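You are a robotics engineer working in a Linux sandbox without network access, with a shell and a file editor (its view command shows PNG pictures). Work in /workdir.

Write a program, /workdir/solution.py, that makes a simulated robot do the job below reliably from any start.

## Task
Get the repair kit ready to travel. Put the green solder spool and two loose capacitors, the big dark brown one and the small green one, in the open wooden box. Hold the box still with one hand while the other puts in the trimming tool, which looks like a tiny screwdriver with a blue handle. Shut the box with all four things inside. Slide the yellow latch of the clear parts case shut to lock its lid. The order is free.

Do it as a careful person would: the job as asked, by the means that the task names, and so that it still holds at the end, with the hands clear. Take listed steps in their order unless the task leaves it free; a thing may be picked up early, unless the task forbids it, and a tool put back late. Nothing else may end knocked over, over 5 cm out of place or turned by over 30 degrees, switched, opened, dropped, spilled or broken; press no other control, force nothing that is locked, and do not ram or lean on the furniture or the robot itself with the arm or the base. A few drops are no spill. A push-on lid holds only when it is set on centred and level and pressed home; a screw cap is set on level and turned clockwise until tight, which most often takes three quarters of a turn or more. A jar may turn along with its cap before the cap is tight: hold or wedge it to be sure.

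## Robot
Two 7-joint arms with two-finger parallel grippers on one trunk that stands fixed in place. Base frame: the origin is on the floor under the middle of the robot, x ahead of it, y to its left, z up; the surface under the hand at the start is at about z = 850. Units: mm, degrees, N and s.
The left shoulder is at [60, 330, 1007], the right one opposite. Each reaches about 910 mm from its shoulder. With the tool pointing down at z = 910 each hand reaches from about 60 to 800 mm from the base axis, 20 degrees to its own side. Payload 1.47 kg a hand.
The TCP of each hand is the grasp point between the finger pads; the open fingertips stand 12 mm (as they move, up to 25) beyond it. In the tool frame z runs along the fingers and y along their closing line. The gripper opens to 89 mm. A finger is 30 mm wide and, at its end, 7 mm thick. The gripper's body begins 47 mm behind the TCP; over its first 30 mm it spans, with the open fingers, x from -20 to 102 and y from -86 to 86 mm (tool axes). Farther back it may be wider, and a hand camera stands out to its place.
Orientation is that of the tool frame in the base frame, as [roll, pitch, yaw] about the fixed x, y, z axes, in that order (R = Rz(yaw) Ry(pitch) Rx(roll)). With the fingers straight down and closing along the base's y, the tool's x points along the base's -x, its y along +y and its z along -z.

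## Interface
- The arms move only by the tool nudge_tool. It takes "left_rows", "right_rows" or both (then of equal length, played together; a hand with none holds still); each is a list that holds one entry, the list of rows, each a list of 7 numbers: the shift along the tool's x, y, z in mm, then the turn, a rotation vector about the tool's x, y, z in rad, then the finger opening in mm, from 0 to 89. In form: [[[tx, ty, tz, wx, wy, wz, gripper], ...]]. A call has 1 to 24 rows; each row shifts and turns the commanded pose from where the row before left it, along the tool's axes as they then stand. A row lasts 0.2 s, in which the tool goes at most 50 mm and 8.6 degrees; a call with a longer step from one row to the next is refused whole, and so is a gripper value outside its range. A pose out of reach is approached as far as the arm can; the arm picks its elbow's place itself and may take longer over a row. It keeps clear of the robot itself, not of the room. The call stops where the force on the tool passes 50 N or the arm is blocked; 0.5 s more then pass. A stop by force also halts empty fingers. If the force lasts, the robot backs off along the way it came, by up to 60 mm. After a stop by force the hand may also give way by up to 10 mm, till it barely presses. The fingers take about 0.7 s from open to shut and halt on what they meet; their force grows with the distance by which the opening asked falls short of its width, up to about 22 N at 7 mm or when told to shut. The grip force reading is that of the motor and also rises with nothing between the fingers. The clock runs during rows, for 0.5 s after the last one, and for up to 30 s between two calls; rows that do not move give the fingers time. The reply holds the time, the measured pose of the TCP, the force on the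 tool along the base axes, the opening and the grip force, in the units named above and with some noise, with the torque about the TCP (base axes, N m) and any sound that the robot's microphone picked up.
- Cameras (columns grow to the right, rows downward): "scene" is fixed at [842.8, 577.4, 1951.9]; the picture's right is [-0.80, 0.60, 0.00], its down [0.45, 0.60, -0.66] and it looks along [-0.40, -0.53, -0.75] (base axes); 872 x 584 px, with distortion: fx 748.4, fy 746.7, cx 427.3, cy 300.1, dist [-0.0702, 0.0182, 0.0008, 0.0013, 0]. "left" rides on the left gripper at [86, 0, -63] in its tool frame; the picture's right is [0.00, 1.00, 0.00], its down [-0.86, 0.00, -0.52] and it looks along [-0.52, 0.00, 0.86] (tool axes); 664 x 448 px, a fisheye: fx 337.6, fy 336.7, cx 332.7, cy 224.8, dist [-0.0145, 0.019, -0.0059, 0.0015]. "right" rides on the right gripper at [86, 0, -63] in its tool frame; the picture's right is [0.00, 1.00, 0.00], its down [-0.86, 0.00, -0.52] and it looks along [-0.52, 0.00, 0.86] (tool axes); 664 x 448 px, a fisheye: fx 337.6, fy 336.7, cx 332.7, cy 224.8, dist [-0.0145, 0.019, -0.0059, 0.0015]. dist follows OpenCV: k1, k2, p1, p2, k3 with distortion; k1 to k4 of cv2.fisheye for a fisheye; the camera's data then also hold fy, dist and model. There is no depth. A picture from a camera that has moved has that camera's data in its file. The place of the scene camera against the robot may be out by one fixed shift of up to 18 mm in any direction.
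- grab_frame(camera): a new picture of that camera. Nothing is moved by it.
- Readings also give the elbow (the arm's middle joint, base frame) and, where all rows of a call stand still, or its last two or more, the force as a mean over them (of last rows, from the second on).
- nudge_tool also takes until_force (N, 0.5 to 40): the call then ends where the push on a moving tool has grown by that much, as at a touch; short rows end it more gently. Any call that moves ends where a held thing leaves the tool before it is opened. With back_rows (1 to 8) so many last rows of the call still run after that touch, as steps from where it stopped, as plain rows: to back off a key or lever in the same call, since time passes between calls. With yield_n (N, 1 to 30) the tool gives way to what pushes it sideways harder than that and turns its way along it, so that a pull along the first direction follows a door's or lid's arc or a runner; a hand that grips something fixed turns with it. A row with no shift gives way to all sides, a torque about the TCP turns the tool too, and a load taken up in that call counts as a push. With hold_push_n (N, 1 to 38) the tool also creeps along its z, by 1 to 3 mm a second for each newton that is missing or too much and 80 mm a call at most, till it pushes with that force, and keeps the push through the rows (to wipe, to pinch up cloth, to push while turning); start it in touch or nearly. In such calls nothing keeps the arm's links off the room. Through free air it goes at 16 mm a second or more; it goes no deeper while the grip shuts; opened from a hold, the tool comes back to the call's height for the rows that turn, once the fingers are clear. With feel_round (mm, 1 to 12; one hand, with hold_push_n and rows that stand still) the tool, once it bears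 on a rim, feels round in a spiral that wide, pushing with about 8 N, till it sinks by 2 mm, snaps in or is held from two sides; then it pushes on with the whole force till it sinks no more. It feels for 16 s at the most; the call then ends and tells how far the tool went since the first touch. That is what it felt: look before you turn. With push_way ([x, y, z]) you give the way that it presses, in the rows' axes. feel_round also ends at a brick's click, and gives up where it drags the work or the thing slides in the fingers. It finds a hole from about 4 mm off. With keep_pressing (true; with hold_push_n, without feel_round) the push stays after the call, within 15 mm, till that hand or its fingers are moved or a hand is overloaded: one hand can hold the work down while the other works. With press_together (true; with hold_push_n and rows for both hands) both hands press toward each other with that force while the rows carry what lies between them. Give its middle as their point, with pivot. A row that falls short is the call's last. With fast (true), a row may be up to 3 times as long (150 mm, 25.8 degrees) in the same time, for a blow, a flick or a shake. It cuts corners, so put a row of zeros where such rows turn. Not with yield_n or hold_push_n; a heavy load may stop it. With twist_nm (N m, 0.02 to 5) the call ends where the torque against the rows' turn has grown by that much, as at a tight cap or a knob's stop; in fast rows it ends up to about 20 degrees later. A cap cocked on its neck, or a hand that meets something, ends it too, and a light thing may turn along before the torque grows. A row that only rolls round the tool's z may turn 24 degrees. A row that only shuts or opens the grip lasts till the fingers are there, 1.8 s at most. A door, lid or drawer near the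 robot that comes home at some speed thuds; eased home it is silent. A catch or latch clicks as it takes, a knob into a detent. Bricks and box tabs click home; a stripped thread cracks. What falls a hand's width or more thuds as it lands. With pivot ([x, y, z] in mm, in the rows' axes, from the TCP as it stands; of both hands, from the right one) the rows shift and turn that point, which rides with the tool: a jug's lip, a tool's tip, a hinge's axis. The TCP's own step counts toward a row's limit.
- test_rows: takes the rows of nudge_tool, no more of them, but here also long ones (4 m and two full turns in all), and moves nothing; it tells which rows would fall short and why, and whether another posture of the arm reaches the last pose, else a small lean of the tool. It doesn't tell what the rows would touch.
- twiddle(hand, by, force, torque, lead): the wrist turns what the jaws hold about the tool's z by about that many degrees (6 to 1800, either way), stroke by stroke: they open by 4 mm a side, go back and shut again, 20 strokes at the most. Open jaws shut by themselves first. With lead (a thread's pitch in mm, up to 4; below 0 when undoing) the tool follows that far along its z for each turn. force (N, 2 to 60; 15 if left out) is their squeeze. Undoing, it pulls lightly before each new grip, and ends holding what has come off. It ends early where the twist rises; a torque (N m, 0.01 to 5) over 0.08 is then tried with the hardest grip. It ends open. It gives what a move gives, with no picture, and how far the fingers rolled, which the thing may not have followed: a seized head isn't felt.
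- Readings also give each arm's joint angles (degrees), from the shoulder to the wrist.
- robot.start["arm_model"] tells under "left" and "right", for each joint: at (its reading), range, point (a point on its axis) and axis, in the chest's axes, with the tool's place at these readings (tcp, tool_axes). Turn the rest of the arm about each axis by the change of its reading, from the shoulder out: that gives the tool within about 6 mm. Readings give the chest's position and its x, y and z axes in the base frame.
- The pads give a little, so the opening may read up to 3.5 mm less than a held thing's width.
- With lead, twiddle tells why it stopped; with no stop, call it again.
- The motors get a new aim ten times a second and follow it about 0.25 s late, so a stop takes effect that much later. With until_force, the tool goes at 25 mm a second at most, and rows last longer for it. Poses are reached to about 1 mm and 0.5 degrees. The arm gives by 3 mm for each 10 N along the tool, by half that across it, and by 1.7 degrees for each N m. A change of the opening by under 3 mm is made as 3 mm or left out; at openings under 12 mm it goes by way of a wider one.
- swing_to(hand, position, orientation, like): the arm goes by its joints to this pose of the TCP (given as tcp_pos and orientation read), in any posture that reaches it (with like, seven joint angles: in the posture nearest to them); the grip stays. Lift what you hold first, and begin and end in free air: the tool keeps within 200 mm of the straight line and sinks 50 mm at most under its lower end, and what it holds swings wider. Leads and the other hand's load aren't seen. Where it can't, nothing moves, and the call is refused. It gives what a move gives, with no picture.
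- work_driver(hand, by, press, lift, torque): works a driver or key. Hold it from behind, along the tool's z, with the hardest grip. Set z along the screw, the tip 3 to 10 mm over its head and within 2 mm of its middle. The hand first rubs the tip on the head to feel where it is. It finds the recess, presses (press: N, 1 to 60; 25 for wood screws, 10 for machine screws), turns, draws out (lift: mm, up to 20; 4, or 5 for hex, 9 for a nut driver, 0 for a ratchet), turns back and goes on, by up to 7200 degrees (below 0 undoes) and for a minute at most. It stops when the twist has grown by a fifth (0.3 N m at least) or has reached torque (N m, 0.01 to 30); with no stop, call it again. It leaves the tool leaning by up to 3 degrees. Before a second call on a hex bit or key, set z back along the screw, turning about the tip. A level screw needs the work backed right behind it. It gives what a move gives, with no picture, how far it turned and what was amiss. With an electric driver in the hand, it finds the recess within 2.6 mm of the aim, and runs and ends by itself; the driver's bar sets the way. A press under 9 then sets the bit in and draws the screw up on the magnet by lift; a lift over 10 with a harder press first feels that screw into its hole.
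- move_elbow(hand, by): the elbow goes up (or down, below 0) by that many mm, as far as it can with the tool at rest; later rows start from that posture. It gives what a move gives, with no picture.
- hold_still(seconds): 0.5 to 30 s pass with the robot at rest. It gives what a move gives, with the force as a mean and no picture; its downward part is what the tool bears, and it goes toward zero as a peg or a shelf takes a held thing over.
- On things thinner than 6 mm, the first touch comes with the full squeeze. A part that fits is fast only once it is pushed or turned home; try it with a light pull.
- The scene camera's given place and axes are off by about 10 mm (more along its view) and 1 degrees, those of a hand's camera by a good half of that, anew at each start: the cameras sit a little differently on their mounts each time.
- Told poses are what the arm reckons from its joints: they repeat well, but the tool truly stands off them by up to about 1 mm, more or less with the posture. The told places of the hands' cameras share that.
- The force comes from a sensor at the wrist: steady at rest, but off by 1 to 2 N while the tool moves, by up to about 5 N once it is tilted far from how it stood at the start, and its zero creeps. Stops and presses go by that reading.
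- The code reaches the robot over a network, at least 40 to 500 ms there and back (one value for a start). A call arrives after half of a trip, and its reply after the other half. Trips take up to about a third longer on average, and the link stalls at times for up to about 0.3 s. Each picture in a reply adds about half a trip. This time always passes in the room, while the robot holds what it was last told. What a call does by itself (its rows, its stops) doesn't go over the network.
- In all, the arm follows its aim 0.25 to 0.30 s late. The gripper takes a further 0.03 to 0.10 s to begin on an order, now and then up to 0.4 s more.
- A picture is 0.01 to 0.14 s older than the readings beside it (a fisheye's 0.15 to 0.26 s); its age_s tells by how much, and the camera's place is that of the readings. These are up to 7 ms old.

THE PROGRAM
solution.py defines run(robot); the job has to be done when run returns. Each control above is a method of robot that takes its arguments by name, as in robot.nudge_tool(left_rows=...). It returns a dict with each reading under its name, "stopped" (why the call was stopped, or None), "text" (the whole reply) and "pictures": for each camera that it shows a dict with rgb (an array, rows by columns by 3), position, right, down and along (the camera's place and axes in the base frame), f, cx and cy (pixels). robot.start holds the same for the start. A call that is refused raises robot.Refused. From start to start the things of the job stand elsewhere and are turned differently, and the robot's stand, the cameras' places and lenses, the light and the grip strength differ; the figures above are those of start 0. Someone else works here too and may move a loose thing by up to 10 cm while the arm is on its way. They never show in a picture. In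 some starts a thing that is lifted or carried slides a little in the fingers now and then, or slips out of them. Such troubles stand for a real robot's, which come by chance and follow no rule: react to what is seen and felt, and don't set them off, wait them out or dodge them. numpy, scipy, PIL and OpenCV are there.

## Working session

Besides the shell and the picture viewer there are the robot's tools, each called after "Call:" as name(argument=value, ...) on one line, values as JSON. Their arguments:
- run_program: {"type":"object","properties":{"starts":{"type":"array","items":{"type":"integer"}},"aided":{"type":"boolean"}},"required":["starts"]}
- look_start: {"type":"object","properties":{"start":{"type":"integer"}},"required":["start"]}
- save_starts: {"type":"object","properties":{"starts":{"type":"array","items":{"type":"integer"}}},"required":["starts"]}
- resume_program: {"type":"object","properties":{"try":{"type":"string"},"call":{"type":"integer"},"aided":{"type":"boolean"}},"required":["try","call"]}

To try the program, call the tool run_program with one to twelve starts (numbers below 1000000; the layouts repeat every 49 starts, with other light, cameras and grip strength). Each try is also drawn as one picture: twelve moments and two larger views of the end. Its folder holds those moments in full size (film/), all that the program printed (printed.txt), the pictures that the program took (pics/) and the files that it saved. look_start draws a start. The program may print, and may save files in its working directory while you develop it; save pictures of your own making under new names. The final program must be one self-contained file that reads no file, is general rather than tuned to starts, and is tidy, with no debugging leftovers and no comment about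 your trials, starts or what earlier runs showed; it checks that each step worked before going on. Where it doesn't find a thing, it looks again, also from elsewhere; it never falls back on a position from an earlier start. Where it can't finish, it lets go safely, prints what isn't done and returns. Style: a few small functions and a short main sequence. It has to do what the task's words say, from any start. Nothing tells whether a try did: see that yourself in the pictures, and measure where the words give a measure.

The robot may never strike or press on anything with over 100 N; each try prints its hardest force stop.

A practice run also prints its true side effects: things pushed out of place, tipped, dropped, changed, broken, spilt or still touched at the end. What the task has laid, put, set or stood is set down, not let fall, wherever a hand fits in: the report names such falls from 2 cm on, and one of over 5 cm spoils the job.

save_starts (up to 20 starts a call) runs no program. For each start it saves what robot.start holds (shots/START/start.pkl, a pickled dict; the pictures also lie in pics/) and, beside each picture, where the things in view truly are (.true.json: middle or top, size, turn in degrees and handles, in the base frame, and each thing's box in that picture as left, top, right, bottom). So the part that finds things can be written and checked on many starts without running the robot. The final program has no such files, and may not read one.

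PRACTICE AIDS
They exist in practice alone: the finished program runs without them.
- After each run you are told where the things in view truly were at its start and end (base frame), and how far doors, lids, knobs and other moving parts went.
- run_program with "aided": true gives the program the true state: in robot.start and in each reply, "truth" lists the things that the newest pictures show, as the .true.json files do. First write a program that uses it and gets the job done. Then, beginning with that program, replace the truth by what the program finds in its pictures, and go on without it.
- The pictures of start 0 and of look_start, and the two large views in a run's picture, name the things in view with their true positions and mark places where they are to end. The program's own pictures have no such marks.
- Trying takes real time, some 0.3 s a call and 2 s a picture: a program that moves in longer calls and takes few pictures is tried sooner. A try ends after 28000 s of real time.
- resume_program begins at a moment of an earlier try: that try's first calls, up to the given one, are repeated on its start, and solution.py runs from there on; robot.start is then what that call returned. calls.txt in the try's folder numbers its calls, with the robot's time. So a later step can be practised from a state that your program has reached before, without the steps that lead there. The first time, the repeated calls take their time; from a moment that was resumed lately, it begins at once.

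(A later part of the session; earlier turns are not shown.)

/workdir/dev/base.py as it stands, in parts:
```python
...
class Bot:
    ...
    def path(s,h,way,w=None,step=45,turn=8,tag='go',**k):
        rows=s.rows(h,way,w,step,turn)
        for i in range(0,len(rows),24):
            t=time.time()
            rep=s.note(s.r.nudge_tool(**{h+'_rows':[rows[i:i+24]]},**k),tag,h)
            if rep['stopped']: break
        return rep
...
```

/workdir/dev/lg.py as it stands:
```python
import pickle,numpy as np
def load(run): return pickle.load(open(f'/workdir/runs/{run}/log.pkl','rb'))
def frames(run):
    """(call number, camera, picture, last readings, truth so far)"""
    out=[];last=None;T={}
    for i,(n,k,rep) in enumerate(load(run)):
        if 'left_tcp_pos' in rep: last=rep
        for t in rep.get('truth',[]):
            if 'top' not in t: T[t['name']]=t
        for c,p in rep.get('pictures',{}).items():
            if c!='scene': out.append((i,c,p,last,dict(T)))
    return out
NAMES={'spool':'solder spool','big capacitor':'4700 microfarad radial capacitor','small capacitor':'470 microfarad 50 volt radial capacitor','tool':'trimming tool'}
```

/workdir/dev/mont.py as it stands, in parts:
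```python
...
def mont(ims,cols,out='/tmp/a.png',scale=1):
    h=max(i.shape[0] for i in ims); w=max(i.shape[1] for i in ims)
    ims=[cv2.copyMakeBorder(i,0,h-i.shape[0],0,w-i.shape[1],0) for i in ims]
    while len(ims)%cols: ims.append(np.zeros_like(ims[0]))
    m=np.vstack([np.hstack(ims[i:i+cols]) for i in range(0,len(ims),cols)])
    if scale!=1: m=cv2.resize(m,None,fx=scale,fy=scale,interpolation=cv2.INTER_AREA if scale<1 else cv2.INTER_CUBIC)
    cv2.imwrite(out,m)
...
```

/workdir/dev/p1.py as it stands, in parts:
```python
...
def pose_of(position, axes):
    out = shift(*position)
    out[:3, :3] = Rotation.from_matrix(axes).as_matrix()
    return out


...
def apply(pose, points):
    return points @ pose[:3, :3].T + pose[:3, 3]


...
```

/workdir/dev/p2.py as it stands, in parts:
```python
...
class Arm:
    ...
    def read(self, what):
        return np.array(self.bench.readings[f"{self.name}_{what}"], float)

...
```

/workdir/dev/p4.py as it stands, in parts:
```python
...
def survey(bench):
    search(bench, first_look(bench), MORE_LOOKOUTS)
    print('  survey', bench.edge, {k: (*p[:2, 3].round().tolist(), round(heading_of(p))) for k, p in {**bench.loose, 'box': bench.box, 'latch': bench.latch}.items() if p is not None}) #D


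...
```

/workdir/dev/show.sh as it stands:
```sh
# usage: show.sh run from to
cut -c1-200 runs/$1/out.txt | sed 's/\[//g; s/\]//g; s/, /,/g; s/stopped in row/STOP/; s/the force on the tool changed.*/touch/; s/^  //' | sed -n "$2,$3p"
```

Call:
run_program(starts=[2,5,6,7,8,9], aided=true)

```text
start 2: the program ran to its end; ended at 333 s after 161 calls; force stops 0; side effects: none; picture: runs/013_start2/film.png
truly, at the start (base frame, mm): solder spool middle [231.0, -98.0, 861.0], turned 161.0 degrees; wooden box top [251.0, 193.0, 860.0], turned 137.0 degrees; 4700 microfarad radial capacitor middle [204.0, 70.0, 859.0], turned -71.0 degrees; wooden box middle [251.0, 193.0, 873.0], turned 137.0 degrees; 470 microfarad 50 volt radial capacitor middle [261.0, -205.0, 856.0], turned 104.0 degrees; trimming tool middle [291.0, 29.0, 854.0], turned 74.0 degrees; wooden box lid middle [298.0, 150.0, 942.0], turned to 105.0 degrees (shut 0.0, open 105.0); case latch middle [574.0, -249.0, 907.0], slid to 0.0 (shut 12.0, open 0.0); 1000 microfarad axial capacitor middle [450.0, -84.0, 857.0], turned -14.0 degrees; 1000 microfarad axial capacitor middle [473.0, -119.0, 857.0], turned -26.0 degrees; 1000 microfarad axial capacitor middle [425.0, -48.0, 857.0], turned -27.0 degrees; 1000 microfarad axial capacitor middle [448.0, -64.0, 858.0], turned -14.0 degrees; 1000 microfarad axial capacitor middle [476.0, -104.0, 860.0], turned 157.0 degrees; 1000 microfarad axial capacitor middle [492.0, -135.0, 860.0], turned 46.0 degrees; 1000 microfarad axial capacitor middle [474.0, -75.0, 857.0], turned -25.0 degrees; 1000 microfarad axial capacitor middle [439.0, -28.0, 857.0], turned -160.0 degrees
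truly, at the end (base frame, mm): solder spool middle [248.0, 172.0, 871.0], turned 3.0 degrees; wooden box top [251.0, 193.0, 860.0], turned 138.0 degrees; 4700 microfarad radial capacitor middle [289.0, 217.0, 869.0], turned 91.0 degrees; wooden box middle [251.0, 193.0, 873.0], turned 138.0 degrees; 470 microfarad 50 volt radial capacitor middle [241.0, 226.0, 868.0], turned 111.0 degrees; trimming tool middle [253.0, 213.0, 864.0], turned -137.0 degrees; wooden box lid middle [299.0, 150.0, 942.0], turned to 105.0 degrees (shut 0.0, open 105.0); case latch middle [590.0, -252.0, 907.0], slid to 12.5 (shut 12.0, open 0.0); tester cover middle [464.0, 622.0, 920.0], turned to -0.0 degrees (shut 0.0, open 100.0); tester start key middle [458.0, 535.0, 902.0], slid to -0.0 (shut 0.0, open 2.0); tester switch middle [455.0, 487.0, 908.0], slid to 0.0 (shut 0.0, open 14.0); empty label core middle [300.0, -360.0, 863.0], turned -90.0 degrees; tester dial middle [518.0, 525.0, 909.0], turned to 0.0 degrees (shut 0.0, open 120.0); capacitor tester middle [510.0, 560.0, 900.0], turned -90.0 degrees; 680 microfarad radial capacitor middle [447.0, -361.0, 856.0], turned 121.0 degrees; 680 microfarad radial capacitor middle [472.0, -377.0, 859.0], turned 94.0 degrees
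truly, parts that move: wooden box lid turns from 0 (shut) to 105 (open) degrees: 105 at the start, 105 to 105 on the way, 105 at the end; case latch slides from 12 (shut) to 0 (open) mm: 0 at the start, 0 to 12.5 on the way, 12.5 at the end; tester switch slides from 0 (shut) to 14 (open) mm: 0 at the start, 0 to 0 on the way, 0 at the end; tester cover turns from 0 (shut) to 100 (open) degrees: -0 at the start, -0 to -0 on the way, -0 at the end; tester start key slides from 0 (shut) to 2 (open) mm: -0 at the start, -0 to -0 on the way, -0 at the end; parts scale tare button slides from 0 (shut) to 2 (open) mm: -0 at the start, -0 to -0 on the way, -0 at the end; tester dial turns from 0 (shut) to 120 (open) degrees: 0 at the start, 0 to 0 on the way, 0 at the end; parts case lid turns from 0 (shut) to 180 (open) degrees: -0 at the start, -0 to -0 on the way, -0 at the end
close_box: neither hand can get there
close_box: the box is not where it was
close_box: the box is not where it was
close_box: the box is not where it was
Not done: the box is not shut
cpu 22 calls 162

start 5: the program ran to its end; ended at 267 s after 135 calls; force stops 0; side effects: none; picture: runs/013_start5/film.png
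truly, at the start (base frame, mm): solder spool middle [317.0, -132.0, 861.0], turned -15.0 degrees; wooden box top [306.0, 13.0, 860.0], turned -13.0 degrees; 4700 microfarad radial capacitor middle [271.0, 138.0, 859.0], turned -110.0 degrees; wooden box middle [306.0, 13.0, 873.0], turned -13.0 degrees; 470 microfarad 50 volt radial capacitor middle [277.0, -282.0, 856.0], turned -170.0 degrees; trimming tool middle [430.0, -362.0, 854.0], turned -127.0 degrees; wooden box lid middle [244.0, 27.0, 942.0], turned to 105.0 degrees (shut 0.0, open 105.0); case latch middle [624.0, -249.0, 907.0], slid to 0.0 (shut 12.0, open 0.0); 1000 microfarad axial capacitor middle [478.0, -15.0, 862.0], turned 22.0 degrees; 1000 microfarad axial capacitor middle [510.0, 3.0, 858.0], turned 33.0 degrees; 1000 microfarad axial capacitor middle [489.0, -28.0, 857.0], turned -160.0 degrees; 1000 microfarad axial capacitor middle [475.0, -48.0, 857.0], turned -27.0 degrees; 1000 microfarad axial capacitor middle [521.0, -11.0, 857.0], turned 30.0 degrees; 1000 microfarad axial capacitor middle [511.0, -38.0, 857.0], turned 44.0 degrees; 1000 microfarad axial capacitor middle [542.0, 26.0, 860.0], turned 29.0 degrees; 1000 microfarad axial capacitor middle [545.0, 0.0, 858.0], turned -20.0 degrees
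truly, at the end (base frame, mm): solder spool middle [300.0, 39.0, 871.0], turned -64.0 degrees; wooden box top [305.0, 14.0, 860.0], turned -13.0 degrees; 4700 microfarad radial capacitor middle [284.0, -9.0, 869.0], turned 172.0 degrees; wooden box middle [305.0, 14.0, 873.0], turned -13.0 degrees; 470 microfarad 50 volt radial capacitor middle [331.0, -25.0, 874.0], turned 58.0 degrees; trimming tool middle [316.0, -7.0, 864.0], turned 71.0 degrees; wooden box lid middle [305.0, 13.0, 900.0], turned to -0.0 degrees (shut 0.0, open 105.0); case latch middle [639.0, -252.0, 907.0], slid to 12.5 (shut 12.0, open 0.0); empty label core middle [350.0, -360.0, 863.0], turned -90.0 degrees; capacitor tester middle [560.0, 560.0, 900.0], turned -90.0 degrees
truly, parts that move: wooden box lid turns from 0 (shut) to 105 (open) degrees: 105 at the start, -0 to 105 on the way, -0 at the end; case latch slides from 12 (shut) to 0 (open) mm: 0 at the start, 0 to 12.5 on the way, 12.5 at the end; tester switch slides from 0 (shut) to 14 (open) mm: 0 at the start, 0 to 0 on the way, 0 at the end; tester cover turns from 0 (shut) to 100 (open) degrees: -0 at the start, -0 to -0 on the way, -0 at the end; tester start key slides from 0 (shut) to 2 (open) mm: -0 at the start, -0 to -0 on the way, -0 at the end; parts scale tare button slides from 0 (shut) to 2 (open) mm: -0 at the start, -0 to -0 on the way, -0 at the end; tester dial turns from 0 (shut) to 120 (open) degrees: 0 at the start, 0 to 0 on the way, 0 at the end; parts case lid turns from 0 (shut) to 180 (open) degrees: -0 at the start, -0 to -0 on the way, -0 at the end
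The repair kit is ready to travel.
cpu 16 calls 136

start 6: the program ran to its end; ended at 252 s after 135 calls; force stops 0; side effects: none; picture: runs/013_start6/film.png
truly, at the start (base frame, mm): solder spool middle [402.0, -17.0, 861.0], turned -106.0 degrees; wooden box top [355.0, 106.0, 860.0], turned 119.0 degrees; 4700 microfarad radial capacitor middle [332.0, -187.0, 859.0], turned -108.0 degrees; wooden box middle [355.0, 106.0, 873.0], turned 119.0 degrees; 470 microfarad 50 volt radial capacitor middle [362.0, -125.0, 856.0], turned 124.0 degrees; trimming tool middle [388.0, -256.0, 854.0], turned 174.0 degrees; wooden box lid middle [386.0, 50.0, 942.0], turned to 105.0 degrees (shut 0.0, open 105.0); case latch middle [624.0, -249.0, 907.0], slid to 0.0 (shut 12.0, open 0.0); film capacitor middle [536.0, -194.0, 854.0], turned -136.0 degrees; film capacitor middle [543.0, -227.0, 854.0], turned -3.0 degrees; film capacitor middle [570.0, -244.0, 861.0], turned -109.0 degrees; 680 microfarad radial capacitor middle [517.0, -332.0, 856.0], turned -82.0 degrees; 680 microfarad radial capacitor middle [501.0, -340.0, 856.0], turned -95.0 degrees; film capacitor middle [554.0, -247.0, 854.0], turned 40.0 degrees; film capacitor middle [556.0, -199.0, 854.0], turned 67.0 degrees; film capacitor middle [570.0, -274.0, 861.0], turned 150.0 degrees
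truly, at the end (base frame, mm): solder spool middle [383.0, 104.0, 871.0], turned 62.0 degrees; wooden box top [357.0, 105.0, 860.0], turned 119.0 degrees; 4700 microfarad radial capacitor middle [336.0, 71.0, 869.0], turned -57.0 degrees; wooden box middle [357.0, 105.0, 873.0], turned 119.0 degrees; 470 microfarad 50 volt radial capacitor middle [310.0, 112.0, 868.0], turned 115.0 degrees; trimming tool middle [336.0, 108.0, 864.0], turned 35.0 degrees; wooden box lid middle [357.0, 105.0, 900.0], turned to -0.0 degrees (shut 0.0, open 105.0); case latch middle [638.0, -252.0, 907.0], slid to 12.3 (shut 12.0, open 0.0); empty label core middle [350.0, -360.0, 863.0], turned -90.0 degrees; tester switch middle [505.0, 487.0, 908.0], slid to 0.0 (shut 0.0, open 14.0); capacitor tester middle [560.0, 560.0, 900.0], turned -90.0 degrees
truly, parts that move: wooden box lid turns from 0 (shut) to 105 (open) degrees: 105 at the start, -0 to 105 on the way, -0 at the end; case latch slides from 12 (shut) to 0 (open) mm: 0 at the start, 0 to 12.5 on the way, 12.3 at the end; tester switch slides from 0 (shut) to 14 (open) mm: 0 at the start, 0 to 0 on the way, 0 at the end; tester cover turns from 0 (shut) to 100 (open) degrees: -0 at the start, -0 to -0 on the way, -0 at the end; tester start key slides from 0 (shut) to 2 (open) mm: -0 at the start, -0 to -0 on the way, -0 at the end; parts scale tare button slides from 0 (shut) to 2 (open) mm: -0 at the start, -0 to -0 on the way, -0 at the end; tester dial turns from 0 (shut) to 120 (open) degrees: 0 at the start, 0 to 0 on the way, 0 at the end; parts case lid turns from 0 (shut) to 180 (open) degrees: -0 at the start, -0 to -0 on the way, -0 at the end
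The repair kit is ready to travel.
cpu 16 calls 136

start 7: the program ran to its end; ended at 308 s after 159 calls; force stops 0; side effects: none; picture: runs/013_start7/film.png
truly, at the start (base frame, mm): solder spool middle [406.0, -175.0, 861.0], turned 110.0 degrees; wooden box top [353.0, 33.0, 860.0], turned 58.0 degrees; 4700 microfarad radial capacitor middle [424.0, -110.0, 859.0], turned -77.0 degrees; wooden box middle [353.0, 33.0, 873.0], turned 58.0 degrees; 470 microfarad 50 volt radial capacitor middle [245.0, -382.0, 856.0], turned 13.0 degrees; trimming tool middle [344.0, -269.0, 854.0], turned -24.0 degrees; wooden box lid middle [319.0, -21.0, 942.0], turned to 105.0 degrees (shut 0.0, open 105.0); case latch middle [624.0, -299.0, 907.0], slid to 0.0 (shut 12.0, open 0.0); 1000 microfarad axial capacitor middle [510.0, -47.0, 858.0], turned 33.0 degrees; 1000 microfarad axial capacitor middle [478.0, -65.0, 862.0], turned 22.0 degrees; 1000 microfarad axial capacitor middle [542.0, -24.0, 860.0], turned 29.0 degrees; 1000 microfarad axial capacitor middle [521.0, -61.0, 857.0], turned 30.0 degrees; 1000 microfarad axial capacitor middle [489.0, -78.0, 857.0], turned -160.0 degrees; 1000 microfarad axial capacitor middle [545.0, -50.0, 858.0], turned -20.0 degrees; 1000 microfarad axial capacitor middle [534.0, -72.0, 857.0], turned -146.0 degrees; 1000 microfarad axial capacitor middle [571.0, -36.0, 858.0], turned 23.0 degrees
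truly, at the end (base frame, mm): solder spool middle [332.0, 33.0, 871.0], turned 143.0 degrees; wooden box top [354.0, 32.0, 860.0], turned 57.0 degrees; 4700 microfarad radial capacitor middle [373.0, -2.0, 869.0], turned -123.0 degrees; wooden box middle [354.0, 32.0, 873.0], turned 57.0 degrees; 470 microfarad 50 volt radial capacitor middle [407.0, 32.0, 868.0], turned 49.0 degrees; trimming tool middle [378.0, 30.0, 864.0], turned 142.0 degrees; wooden box lid middle [354.0, 32.0, 900.0], turned to -0.0 degrees (shut 0.0, open 105.0); case latch middle [640.0, -302.0, 907.0], slid to 12.5 (shut 12.0, open 0.0); empty label core middle [350.0, -410.0, 863.0], turned -90.0 degrees; tester cover middle [514.0, 572.0, 920.0], turned to -0.0 degrees (shut 0.0, open 100.0); tester start key middle [508.0, 485.0, 902.0], slid to -0.0 (shut 0.0, open 2.0); tester switch middle [505.0, 437.0, 908.0], slid to 0.0 (shut 0.0, open 14.0); 680 microfarad radial capacitor middle [497.0, -411.0, 856.0], turned 121.0 degrees; tester dial middle [568.0, 475.0, 909.0], turned to 0.0 degrees (shut 0.0, open 120.0); 680 microfarad radial capacitor middle [522.0, -427.0, 859.0], turned 94.0 degrees; capacitor tester middle [560.0, 510.0, 900.0], turned -90.0 degrees
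truly, parts that move: wooden box lid turns from 0 (shut) to 105 (open) degrees: 105 at the start, -0 to 105 on the way, -0 at the end; case latch slides from 12 (shut) to 0 (open) mm: 0 at the start, 0 to 12.5 on the way, 12.5 at the end; tester switch slides from 0 (shut) to 14 (open) mm: 0 at the start, 0 to 0 on the way, 0 at the end; tester start key slides from 0 (shut) to 2 (open) mm: -0 at the start, -0 to -0 on the way, -0 at the end; tester dial turns from 0 (shut) to 120 (open) degrees: 0 at the start, 0 to 0 on the way, 0 at the end; tester cover turns from 0 (shut) to 100 (open) degrees: -0 at the start, -0 to -0 on the way, -0 at the end; parts scale tare button slides from 0 (shut) to 2 (open) mm: -0 at the start, -0 to -0 on the way, -0 at the end; parts case lid turns from 0 (shut) to 180 (open) degrees: -0 at the start, -0 to -0 on the way, -0 at the end
pack: the spool did not go down into the box
The repair kit is ready to travel.
cpu 18 calls 160

start 8: the program ran to its end; ended at 318 s after 145 calls; force stops 0; side effects: none; picture: runs/013_start8/film.png
truly, at the start (base frame, mm): solder spool middle [356.0, 53.0, 861.0], turned 89.0 degrees; wooden box top [340.0, 178.0, 860.0], turned 67.0 degrees; 4700 microfarad radial capacitor middle [272.0, 32.0, 859.0], turned -7.0 degrees; wooden box middle [340.0, 178.0, 873.0], turned 67.0 degrees; 470 microfarad 50 volt radial capacitor middle [263.0, -385.0, 856.0], turned 14.0 degrees; trimming tool middle [428.0, -331.0, 854.0], turned -90.0 degrees; wooden box lid middle [315.0, 119.0, 942.0], turned to 105.0 degrees (shut 0.0, open 105.0); case latch middle [624.0, -299.0, 907.0], slid to 0.0 (shut 12.0, open 0.0); 1000 microfarad axial capacitor middle [475.0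, -98.0, 857.0], turned -27.0 degrees; 1000 microfarad axial capacitor middle [500.0, -134.0, 857.0], turned -14.0 degrees; 1000 microfarad axial capacitor middle [498.0, -114.0, 858.0], turned -14.0 degrees; 1000 microfarad axial capacitor middle [523.0, -169.0, 857.0], turned -26.0 degrees; 1000 microfarad axial capacitor middle [526.0, -154.0, 860.0], turned 157.0 degrees; 1000 microfarad axial capacitor middle [478.0, -65.0, 862.0], turned 22.0 degrees; 1000 microfarad axial capacitor middle [489.0, -78.0, 857.0], turned -160.0 degrees; 1000 microfarad axial capacitor middle [524.0, -125.0, 857.0], turned -25.0 degrees
truly, at the end (base frame, mm): solder spool middle [315.0, 173.0, 871.0], turned -141.0 degrees; wooden box top [339.0, 177.0, 860.0], turned 67.0 degrees; 4700 microfarad radial capacitor middle [363.0, 153.0, 869.0], turned 54.0 degrees; wooden box middle [339.0, 177.0, 873.0], turned 67.0 degrees; 470 microfarad 50 volt radial capacitor middle [386.0, 191.0, 869.0], turned 45.0 degrees; trimming tool middle [362.0, 184.0, 864.0], turned 151.0 degrees; wooden box lid middle [339.0, 178.0, 900.0], turned to -0.0 degrees (shut 0.0, open 105.0); case latch middle [639.0, -302.0, 907.0], slid to 12.5 (shut 12.0, open 0.0); empty label core middle [350.0, -410.0, 863.0], turned -90.0 degrees; tester cover middle [514.0, 572.0, 920.0], turned to -0.0 degrees (shut 0.0, open 100.0); parts scale tare button middle [489.0, 695.0, 869.0], slid to -0.0 (shut 0.0, open 2.0); tester start key middle [508.0, 485.0, 902.0], slid to -0.0 (shut 0.0, open 2.0); tester switch middle [505.0, 437.0, 908.0], slid to 0.0 (shut 0.0, open 14.0); 680 microfarad radial capacitor middle [497.0, -411.0, 856.0], turned 121.0 degrees; tester dial middle [568.0, 475.0, 909.0],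 turned to 0.0 degrees (shut 0.0, open 120.0); 680 microfarad radial capacitor middle [522.0, -427.0, 859.0], turned 94.0 degrees
truly, parts that move: wooden box lid turns from 0 (shut) to 105 (open) degrees: 105 at the start, -0 to 105 on the way, -0 at the end; case latch slides from 12 (shut) to 0 (open) mm: 0 at the start, 0 to 12.5 on the way, 12.5 at the end; tester switch slides from 0 (shut) to 14 (open) mm: 0 at the start, 0 to 0 on the way, 0 at the end; tester start key slides from 0 (shut) to 2 (open) mm: -0 at the start, -0 to -0 on the way, -0 at the end; tester dial turns from 0 (shut) to 120 (open) degrees: 0 at the start, 0 to 0 on the way, 0 at the end; tester cover turns from 0 (shut) to 100 (open) degrees: -0 at the start, -0 to -0 on the way, -0 at the end; parts scale tare button slides from 0 (shut) to 2 (open) mm: -0 at the start, -0 to -0 on the way, -0 at the end; parts case lid turns from 0 (shut) to 180 (open) degrees: -0 at the start, -0 to -0 on the way, -0 at the end
The repair kit is ready to travel.
cpu 23 calls 146

start 9: the program ran to its end; ended at 363 s after 191 calls; force stops 0; side effects: none; picture: runs/013_start9/film.png
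truly, at the start (base frame, mm): solder spool middle [453.0, -161.0, 861.0], turned 82.0 degrees; wooden box top [393.0, 18.0, 860.0], turned -168.0 degrees; 4700 microfarad radial capacitor middle [350.0, -166.0, 859.0], turned -1.0 degrees; wooden box middle [393.0, 18.0, 873.0], turned -168.0 degrees; 470 microfarad 50 volt radial capacitor middle [496.0, -301.0, 856.0], turned -76.0 degrees; trimming tool middle [378.0, -294.0, 854.0], turned 116.0 degrees; wooden box lid middle [456.0, 31.0, 942.0], turned to 105.0 degrees (shut 0.0, open 105.0); case latch middle [674.0, -299.0, 907.0], slid to 0.0 (shut 12.0, open 0.0); 1000 microfarad axial capacitor middle [528.0, -65.0, 862.0], turned 22.0 degrees; 1000 microfarad axial capacitor middle [560.0, -47.0, 858.0], turned 33.0 degrees; 1000 microfarad axial capacitor middle [539.0, -78.0, 857.0], turned -160.0 degrees; 1000 microfarad axial capacitor middle [525.0, -98.0, 857.0], turned -27.0 degrees; 1000 microfarad axial capacitor middle [571.0, -61.0, 857.0], turned 30.0 degrees; 1000 microfarad axial capacitor middle [592.0, -24.0, 860.0], turned 29.0 degrees; 1000 microfarad axial capacitor middle [561.0, -88.0, 857.0], turned 44.0 degrees; 1000 microfarad axial capacitor middle [595.0, -50.0, 858.0], turned -20.0 degrees
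truly, at the end (base frame, mm): solder spool middle [399.0, 45.0, 871.0], turned -104.0 degrees; wooden box top [394.0, 18.0, 860.0], turned -168.0 degrees; 4700 microfarad radial capacitor middle [410.0, -12.0, 869.0], turned -162.0 degrees; wooden box middle [394.0, 18.0, 873.0], turned -168.0 degrees; 470 microfarad 50 volt radial capacitor middle [373.0, -25.0, 868.0], turned -173.0 degrees; wooden box lid middle [393.0, 18.0, 900.0], turned to -0.0 degrees (shut 0.0, open 105.0); case latch middle [688.0, -302.0, 907.0], slid to 12.5 (shut 12.0, open 0.0); empty label core middle [400.0, -410.0, 863.0], turned -90.0 degrees; tester cover middle [564.0, 572.0, 920.0], turned to -0.0 degrees (shut 0.0, open 100.0); tester start key middle [558.0, 485.0, 902.0], slid to -0.0 (shut 0.0, open 2.0); tester switch middle [555.0, 437.0, 908.0], slid to 0.0 (shut 0.0, open 14.0)
truly, parts that move: wooden box lid turns from 0 (shut) to 105 (open) degrees: 105 at the start, -0 to 105 on the way, -0 at the end; case latch slides from 12 (shut) to 0 (open) mm: 0 at the start, 0 to 12.5 on the way, 12.5 at the end; tester switch slides from 0 (shut) to 14 (open) mm: 0 at the start, 0 to 0 on the way, 0 at the end; tester start key slides from 0 (shut) to 2 (open) mm: -0 at the start, -0 to -0 on the way, -0 at the end; tester dial turns from 0 (shut) to 120 (open) degrees: 0 at the start, 0 to 0 on the way, 0 at the end; tester cover turns from 0 (shut) to 100 (open) degrees: -0 at the start, -0 to -0 on the way, -0 at the end; parts scale tare button slides from 0 (shut) to 2 (open) mm: -0 at the start, -0 to -0 on the way, -0 at the end; parts case lid turns from 0 (shut) to 180 (open) degrees: -0 at the start, -0 to -0 on the way, -0 at the end
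survey: no free way for the right hand
survey: no free way for the right hand
survey: no free way for the right hand
survey: no free way for the right hand
The repair kit is ready to travel.
cpu 34 calls 192
```

```bash
cd /workdir && cat > dev/brief.sh <<'E'
# non-call lines of a run
grep -v '^  #' runs/$1/out.txt | cut -c1-130 | sed 's/np.float64//g; s/  */ /g; s/ capacitor//; s/box moved by/bm/' | grep -v survey.*tool | tr '\n' ';' | sed 's/; *plan/\n plan/g'; echo
E
for s in 5 6 7 8 9; do echo "== $s"; sh dev/brief.sh 013_start$s; done; grep -c thud runs/013_*/out.txt; sh dev/show.sh 013_start9 1 14 | cut -c1-120; grep -n "did not go down" runs/013_start7/out.txt
```

```text
== 5
 plan tool right True [ 0. -0. -57.] [ 11. -36. 10.] [[-0.0, -0.6, -0.8], [43.8, 46.1, 58.2]]; seen tool [ 441.8 -345.4] -126 off 2.9 -1 doubt 0.039; bm [-0.8 0.2] -0.2 ((0.96), 247); bm [ 1.7 -0.7] 0.0 ((0.86), 229); down tool [ 10.9 -35.2 9.5] 84
 plan spool right True [ 0. -0. -57.] [-10. 22. 11.] None; seen spool [ 318.4 -130.2] -144 off 4.3 0 doubt 0.027; bm [-0.6 3.3] 0.5 ((0.92), 191); down spool [-10.6 21.2 10.6] 179
 plan big left True [ 19. 0. -54.] [ -6. -26. 23.] None; seen big [271.2 142. ] -109 off 1.0 0 doubt 0.041; bm [-2.6 -2. ] -1.0 ((0.92), 256); down big [ -6.3 -26.2 16.5] -174
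 plan small right True [ 10. -0. -56.] [ 22. -32. 26.] None; seen small [ 282.9 -279.4] -170 off 3.6 1 doubt 0.043; bm [3.7 1.6] 0.3 ((0.82), 194); down small [ 22.7 -32.3 18.6] 174; bm [-2.1 -1.5] 0.4 ((0.88), 126); lid gap 1.6; latch [15.7 0.5] slid 12.7;The repair kit is ready to travel.;cpu 16 calls 136;
== 6
 plan tool right True [ 0. 0. -57.] [11. 36. 10.] [[-0.0, 0.6, -0.8], [43.8, -46.1, 58.2]]; seen tool [ 406.4 -259.8] 175 off 2.0 1 doubt 0.047; bm [ 0.2 -3.4] -0.0 ((1.0), 199); bm [-0.1 3.4] 0.8 ((0.95), 221); down tool [11.2 35. 9.5] -84
 plan spool left True [ 10. -0. -56.] [-12. -22. 10.] None; seen spool [403.5 -17.9] 134 off 2.7 0 doubt 0.039; bm [ 0. -1.8] -0.7 ((0.98), 222); down spool [-13.2 -22.5 10.7] -175
 plan big right True [ 0. 0. -57.] [-15. 36. 15.] None; seen big [ 334.6 -183.1] -107 off 2.2 1 doubt 0.037; bm [ 0.1 -0.1] 0.8 ((0.96), 226); down big [-15.5 35.5 10.7] -176
 plan small right True [ 0. 0. -57.] [21. 38. 21.] None; seen small [ 364.6 -127.6] -57 off 1.4 0 doubt 0.044; bm [ 0.3 -0.5] -0.1 ((0.91), 174); down small [21.1 37.5 19.3] -180; bm [-0.9 -1.9] -0.6 ((0.91), 118); lid gap 2.7; latch [15.1 0.6] slid 13.1;The repair kit is ready to travel.;cpu 16 calls 136;
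== 7
 plan tool right True [ 0. -0. -57.] [ 11. -36. 10.] [[-0.0, -0.6, -0.8], [43.8, 46.1, 58.2]]; seen tool [ 329. -262.3] -24 off 1.4 -1 doubt 0.052; bm [1. 1.4] 0.1 ((0.97), 222); bm [-2.8 -1.8] -0.1 ((0.97), 216); down tool [ 10.8 -36. 12.9] 84
 plan spool right True [ 0. -0. -57.] [-12. 22. 11.] None; seen spool [ 406.1 -177.4] -153 off 0.7 0 doubt 0.034; bm [ 0.9 -0.4] 0.1 ((0.97), 181); down spool [-12. 22.6 28.8] -172;pack: the spool did not go down into the box
 plan spool right True [ 0. -0. -57.] [-11. 21. 11.] None; seen spool [ 407.1 -178.1] -161 off 0.0 0 doubt 0.033; bm [-0.4 -1.1] 0.3 ((0.96), 203); down spool [-9.8 21.3 12.2] 176
 plan big right True [ 0. -0. -57.] [-16. -35. 13.] None; seen big [ 424.7 -108.1] -76 off 2.6 1 doubt 0.032; bm [0.3 0.3] -0.4 ((0.95), 240); down big [-15.1 -34.9 12. ] 180
 plan small right True [ 10. -0. -56.] [ 22. -40. 22.] None; seen small [ 241.6 -385.5] -167 off 1.3 1 doubt 0.046; bm [ 0.9 -0.6] 0.1 ((0.96), 195); down small [ 23.8 -40.1 19.5] 171; bm [ 0.7 -0.3] -0.1 ((0.85), 140); lid gap 2.5; latch [16.4 0.7] slid 13.4;The repair kit is ready to travel.;cpu 18 calls 160;
== 8
 plan tool right True [ 10. 0. -56.] [ 11. -36. 10.] [[-0.9, 0.0, -0.5], [18.5, 68.8, 55.1]]; seen tool [ 427.1 -314.3] 90 off 1.0 -179 doubt 0.044
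 plan tool right True [ 10. -0. -56.] [ 11. -36. 10.] [[-0.9, 0.0, -0.5], [18.5, 68.8, 55.1]]; seen tool [ 428.2 -315.5] -91 off 1.6 179 doubt 0.051
 plan tool right True [ 10. -0. -56.] [ 11. -36. 10.] [[-0.9, 0.0, -0.5], [18.5, 68.8, 55.1]]; seen tool [ 427.1 -314.7] -90 off 1.3 1 doubt 0.048; bm [0.4 1. ] 0.1 ((0.89), 292); bm [ 1.4 -1.5] -0.4 ((0.93), 244); down tool [ 11.4 -35.6 9.6] 84
 plan spool left True [ 19. 0. -54.] [-12. 22. 10.] None; seen spool [355.6 51.6] 116 off 0.8 0 doubt 0.041; bm [-1.5 -0.1] 0.5 ((0.91), 295); down spool [-12.2 22.4 15.7] 179
 plan big left True [ 0. 0. -57.] [-16. -30. 11.] None; seen big [269.2 31.5] 173 off 1.4 -1 doubt 0.039; bm [-0.4 -0.2] -0.4 ((0.97), 235); down big [-17.4 -30.7 10.5] 168
 plan small right True [ 0. 0. -57.] [ 21. -38. 21.] None; seen small [ 259.3 -384.9] -165 off 2.3 0 doubt 0.049; bm [1.2 1.6] -0.2 ((0.87), 178); down small [ 21.5 -38.1 18.5] 180; bm [-2.9 -1.4] 0.4 ((0.87), 101); lid gap 1.8; latch [15.7 0.7] slid 12.7;The repair kit is ready to travel.;cpu 23 calls 146;
== 9
survey: no free way for the right hand;survey: no free way for the right hand;survey: no free way for the right hand;survey: no free way for the right hand
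 plan tool right True [ 0. -0. -57.] [11. 36. 10.] [[-0.0, 0.6, -0.8], [43.8, -46.1, 58.2]]; seen tool [ 383.2 -307.9] 116 off 1.7 0 doubt 0.071; bm [0.1 1. ] 0.1 ((0.85), 240); bm [ 0.9 -0.1] 0.3 ((0.88), 213); down tool [10.9 35. 9.4] -84
 plan spool right True [ 0. 0. -57.] [-11. -24. 11.] None; seen spool [ 451.5 -160.1] -155 off 1.2 0 doubt 0.025; bm [-0.6 -0.1] -0.4 ((0.99), 179); down spool [-11.3 -24.8 14.1] -178
 plan big right True [ 0. -0. -57.] [-14. 32. 12.] None; seen big [ 344.8 -165. ] 180 off 0.7 0 doubt 0.035; bm [0.3 0.5] 0.6 ((0.94), 218); down big [-15.3 32. 12.4] -173
 plan small right True [ 0. 0. -57.] [21. 38. 21.] None; seen small [ 493.4 -297.9] 99 off 1.9 0 doubt 0.064; bm [ 0.8 -0.3] -0.4 ((0.97), 174); down small [20.4 37.6 17.9] -180; bm [-1. -0.7] -0.1 ((0.92), 133); lid gap 1.4; latch [15. 1.] slid 13.0;The repair kit is ready to travel.;cpu 34 calls 192;
runs/013_start2/out.txt:0
runs/013_start5/out.txt:1
runs/013_start6/out.txt:1
runs/013_start7/out.txt:1
runs/013_start8/out.txt:1
runs/013_start9/out.txt:1
# 1 4 travel>swing r 199.9,-600.0,1120.4 F 0.1,0.1,0.1 w 88.9 q -60,-32,-2,121,-1,91,-61 
# 2 5 travel>swing l 339.9,220.0,1130.2 F 0.1,0.1,-0.4 w 88.9 q 17,-16,0,105,6,110,-142 
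# 4 survey>first_look grab_frame left 
# 5 8 travel>swing l 430.3,230.2,1129.6 F -0.3,0.2,0.2 w 88.9 q 16,-12,-2,102,1,95,-146 
# 7 survey>first_look grab_frame left 
# 8 11 travel>swing l 359.2,18.7,1130.0 F -0.5,-0.1,0.5 w 88.9 q 37,6,1,83,13,107,-119 
# 10 survey>first_look grab_frame left 
# 11 18 travel>swing l 199.7,600.0,1120.1 F 0.0,0.4,0.2 w 88.9 q -60,-33,-2,121,-1,91,-61 
# 12 21 travel>swing r 339.7,-219.5,1130.1 F 0.6,1.0,-0.5 w 88.9 q 17,-16,0,105,6,110,-143 
# 14 survey>first_look grab_frame right 
# 15 24 travel>swing r 430.3,-230.2,1130.2 F 0.4,0.3,-0.1 w 88.9 q 16,-13,-1,102,1,95,-145 
# 17 survey>first_look grab_frame right 
# 18 27 travel>swing r 359.7,-19.7,1129.8 F 0.8,0.8,-1.0 w 88.9 q 38,6,0,83,13,107,-120 
# 20 survey>first_look grab_frame right 
62:pack: the spool did not go down into the box
```

```bash
cd /workdir && sh dev/show.sh 013_start7 55 62 | cut -c1-130; sh dev/show.sh 013_start9 15 22 | cut -c1-120; grep -n "line_up>look" runs/013_start8/out.txt | head -3; grep -n "shut_lid>look" runs/013_start2/out.txt | head -3;  python3 - <<'E'
import sys; sys.path.insert(0,'/workdir/dev')
from lg import *
for i,c,p,last,T in frames('013_start7'):
    if 50<i<62: print(i,{k:(T[n]['centre'],T[n]['tilt']) for k,n in NAMES.items() if k in('spool','tool')},T['wooden box']['centre'],T['wooden box']['yaw'],last['right_tcp_pos'],last['right_orientation'])
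E
```

```text
# 57 109 pack>pick_up r 405.9,-177.6,937.5 F -0.1,0.1,-0.9 w 43.2 q 22,-16,1,138,0,57,-4 
# 58 113 put_in>travel r 329.4,33.0,971.4 F -0.1,0.1,-1.1 w 43.2 q 37,-1,17,116,-1,68,-11 
# 60 put_in>look grab_frame right 
box moved by  0.9 -0.4 0.1 (np.float64(0.97),181)
# 61 116 pack>put_in r 328.5,34.4,945.8 F -0.3,-0.1,-1.2 w 43.2 q 37,1,17,119,-1,64,-11 
# 62 119 put_in>touch r 328.9,34.6,903.2 F -0.1,0.3,0.2 w 43.2 q 37,4,17,123,-2,57,-10 STOP 11 (right hand): touch
down spool -12.   22.6  28.8 -172
pack: the spool did not go down into the box
# 21 34 travel>swing r 269.9,-100.5,1129.7 F 0.9,0.9,-0.9 w 88.9 q 36,-15,-1,106,15,110,-122 
# 23 search>look grab_frame right 
survey: no free way for the right hand
# 24 40 travel>swing r 199.4,-600.4,1120.6 F 0.2,-0.1,-0.2 w 88.9 q -60,-32,-2,121,-1,91,-61 
# 25 43 travel>swing r 340.3,-219.6,1130.2 F 0.7,0.9,-0.9 w 88.9 q 16,-16,0,105,6,110,-143 
# 27 search>look grab_frame right 
# 28 46 travel>swing r 430.2,-229.9,1129.3 F 0.2,0.4,-0.4 w 88.9 q 16,-13,-1,102,1,95,-145 
# 30 search>look grab_frame right 
19:  # 24 line_up>look grab_frame right 
25:  # 29 line_up>look grab_frame right 
31:  # 34 line_up>look grab_frame right 
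117:  # 115 shut_lid>look grab_frame right 
127:  # 126 shut_lid>look grab_frame left 
136:  # 136 shut_lid>look grab_frame left 
53 {'spool': ([406.0, -175.0, 861.0], 0), 'tool': ([376.0, 31.0, 864.0], 0)} [353.0, 33.0, 873.0] 58.0 [405.4, -176.8, 929.9] [-180.0, 0.0, 27.4]
60 {'spool': ([329.0, 33.0, 940.0], 4), 'tool': ([376.0, 31.0, 864.0], 0)} [353.0, 33.0, 873.0] 58.0 [329.5, 33.3, 971.4] [179.7, 3.7, 65.6]
```

```bash
cd /workdir && cat > dev/inhand.py <<'E'
import sys,glob,re; sys.path.insert(0,'/workdir/dev')
from lg import *; from core import *
def tool(r,a): return pose_of(r[a+'_tcp_pos'],Rotation.from_euler('xyz',r[a+'_orientation'],True).as_matrix())
for d in sorted(glob.glob('/workdir/runs/'+sys.argv[1]+'*')):
    run=d.split('/')[-1]; log=load(run); txt=open(d+'/out.txt').read().split('\n'); F={i:(c,last,T) for i,c,p,last,T in frames(run)}
    out=[]
    for l in txt:
        if m:=re.match(r'  plan (.*) (left|right) ',l): name,a=m.groups()
        if m:=re.match(r'  # (\d+) line_up>look',l): T0=F[int(m[1])][2].get(NAMES[name])
        if m:=re.match(r'  # (\d+) \d+ pick_up>grip',l): G=tool(log[int(m[1])][2],a)
        if m:=re.match(r'  # (\d+) put_in>look',l):
            c,last,T=F[int(m[1])]; t=T[NAMES[name]]; H=tool(last,a)
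            dv=apply(np.linalg.inv(H),np.array(t['centre']))-apply(np.linalg.inv(G),np.array(T0['centre']))
            e=H@np.linalg.inv(G); tl=np.degrees(np.arccos(min(1,e[2,2])))
            out.append(f"{name[:3]} {dv.round().astype(int).tolist()} tilt {t['tilt']}/{tl:.0f}")
    print(run,' | '.join(out))
E
python3 dev/inhand.py 012; python3 dev/inhand.py 013; python3 - <<'E'
import sys; sys.path.insert(0,'/workdir/dev')
from lg import *; from mont import mont; import cv2
ims=[]
for run,want in (('013_start8',(24,29)),('013_start2',(115,126)),('013_start7',(60,)),('013_start9',(14,17,20,23))):
    for i,c,p,last,T in frames(run):
        if i in want: im=p['rgb'][...,::-1].copy(); cv2.putText(im,f'{run} {i} {c}',(5,25),0,0.9,(0,0,255),2); ims.append(im)
mont(ims,3,scale=.75)
E
```

```text
012_start0 too [0, -2, 0] tilt 1/1 | spo [0, -3, 0] tilt 3/3 | big [0, -1, 0] tilt 7/7 | sma [0, 1, 0] tilt 0/1
012_start2 
012_start3 too [1, 1, 0] tilt 1/1 | spo [0, 0, 0] tilt 5/5 | big [0, -1, 0] tilt 6/6 | sma [0, -1, -1] tilt 1/0
012_start4 too [0, -2, 2] tilt 2/1 | spo [-1, -2, 0] tilt 4/4 | big [1, 1, 1] tilt 7/7 | sma [1, -2, 1] tilt 0/0
013_start2 too [0, 0, 4] tilt 4/1 | spo [0, 0, 0] tilt 9/9 | big [1, 4, -1] tilt 7/7 | sma [0, -3, 0] tilt 6/6
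013_start5 too [0, 1, -1] tilt 0/0 | spo [0, 0, 0] tilt 3/3 | big [0, -1, 0] tilt 6/6 | sma [0, -2, 0] tilt 2/2
013_start6 too [0, 2, 0] tilt 1/1 | spo [2, -1, 0] tilt 1/0 | big [0, 1, 0] tilt 4/4 | sma [1, 1, 0] tilt 0/0
013_start7 too [-1, 1, 2] tilt 2/1 | spo [1, 2, 17] tilt 4/4 | spo [2, 2, 0] tilt 3/3 | big [0, 1, 0] tilt 5/5 | sma [0, 3, 0] tilt 1/0
013_start8 too [-2, -2, 0] tilt 0/0 | spo [2, 0, 6] tilt 2/1 | big [0, 0, -1] tilt 5/5 | sma [0, -2, 0] tilt 0/0
013_start9 too [-1, 0, 0] tilt 1/1 | spo [-1, -2, 0] tilt 3/3 | big [-1, -1, 0] tilt 5/5 | sma [-1, 2, 0] tilt 3/0
```

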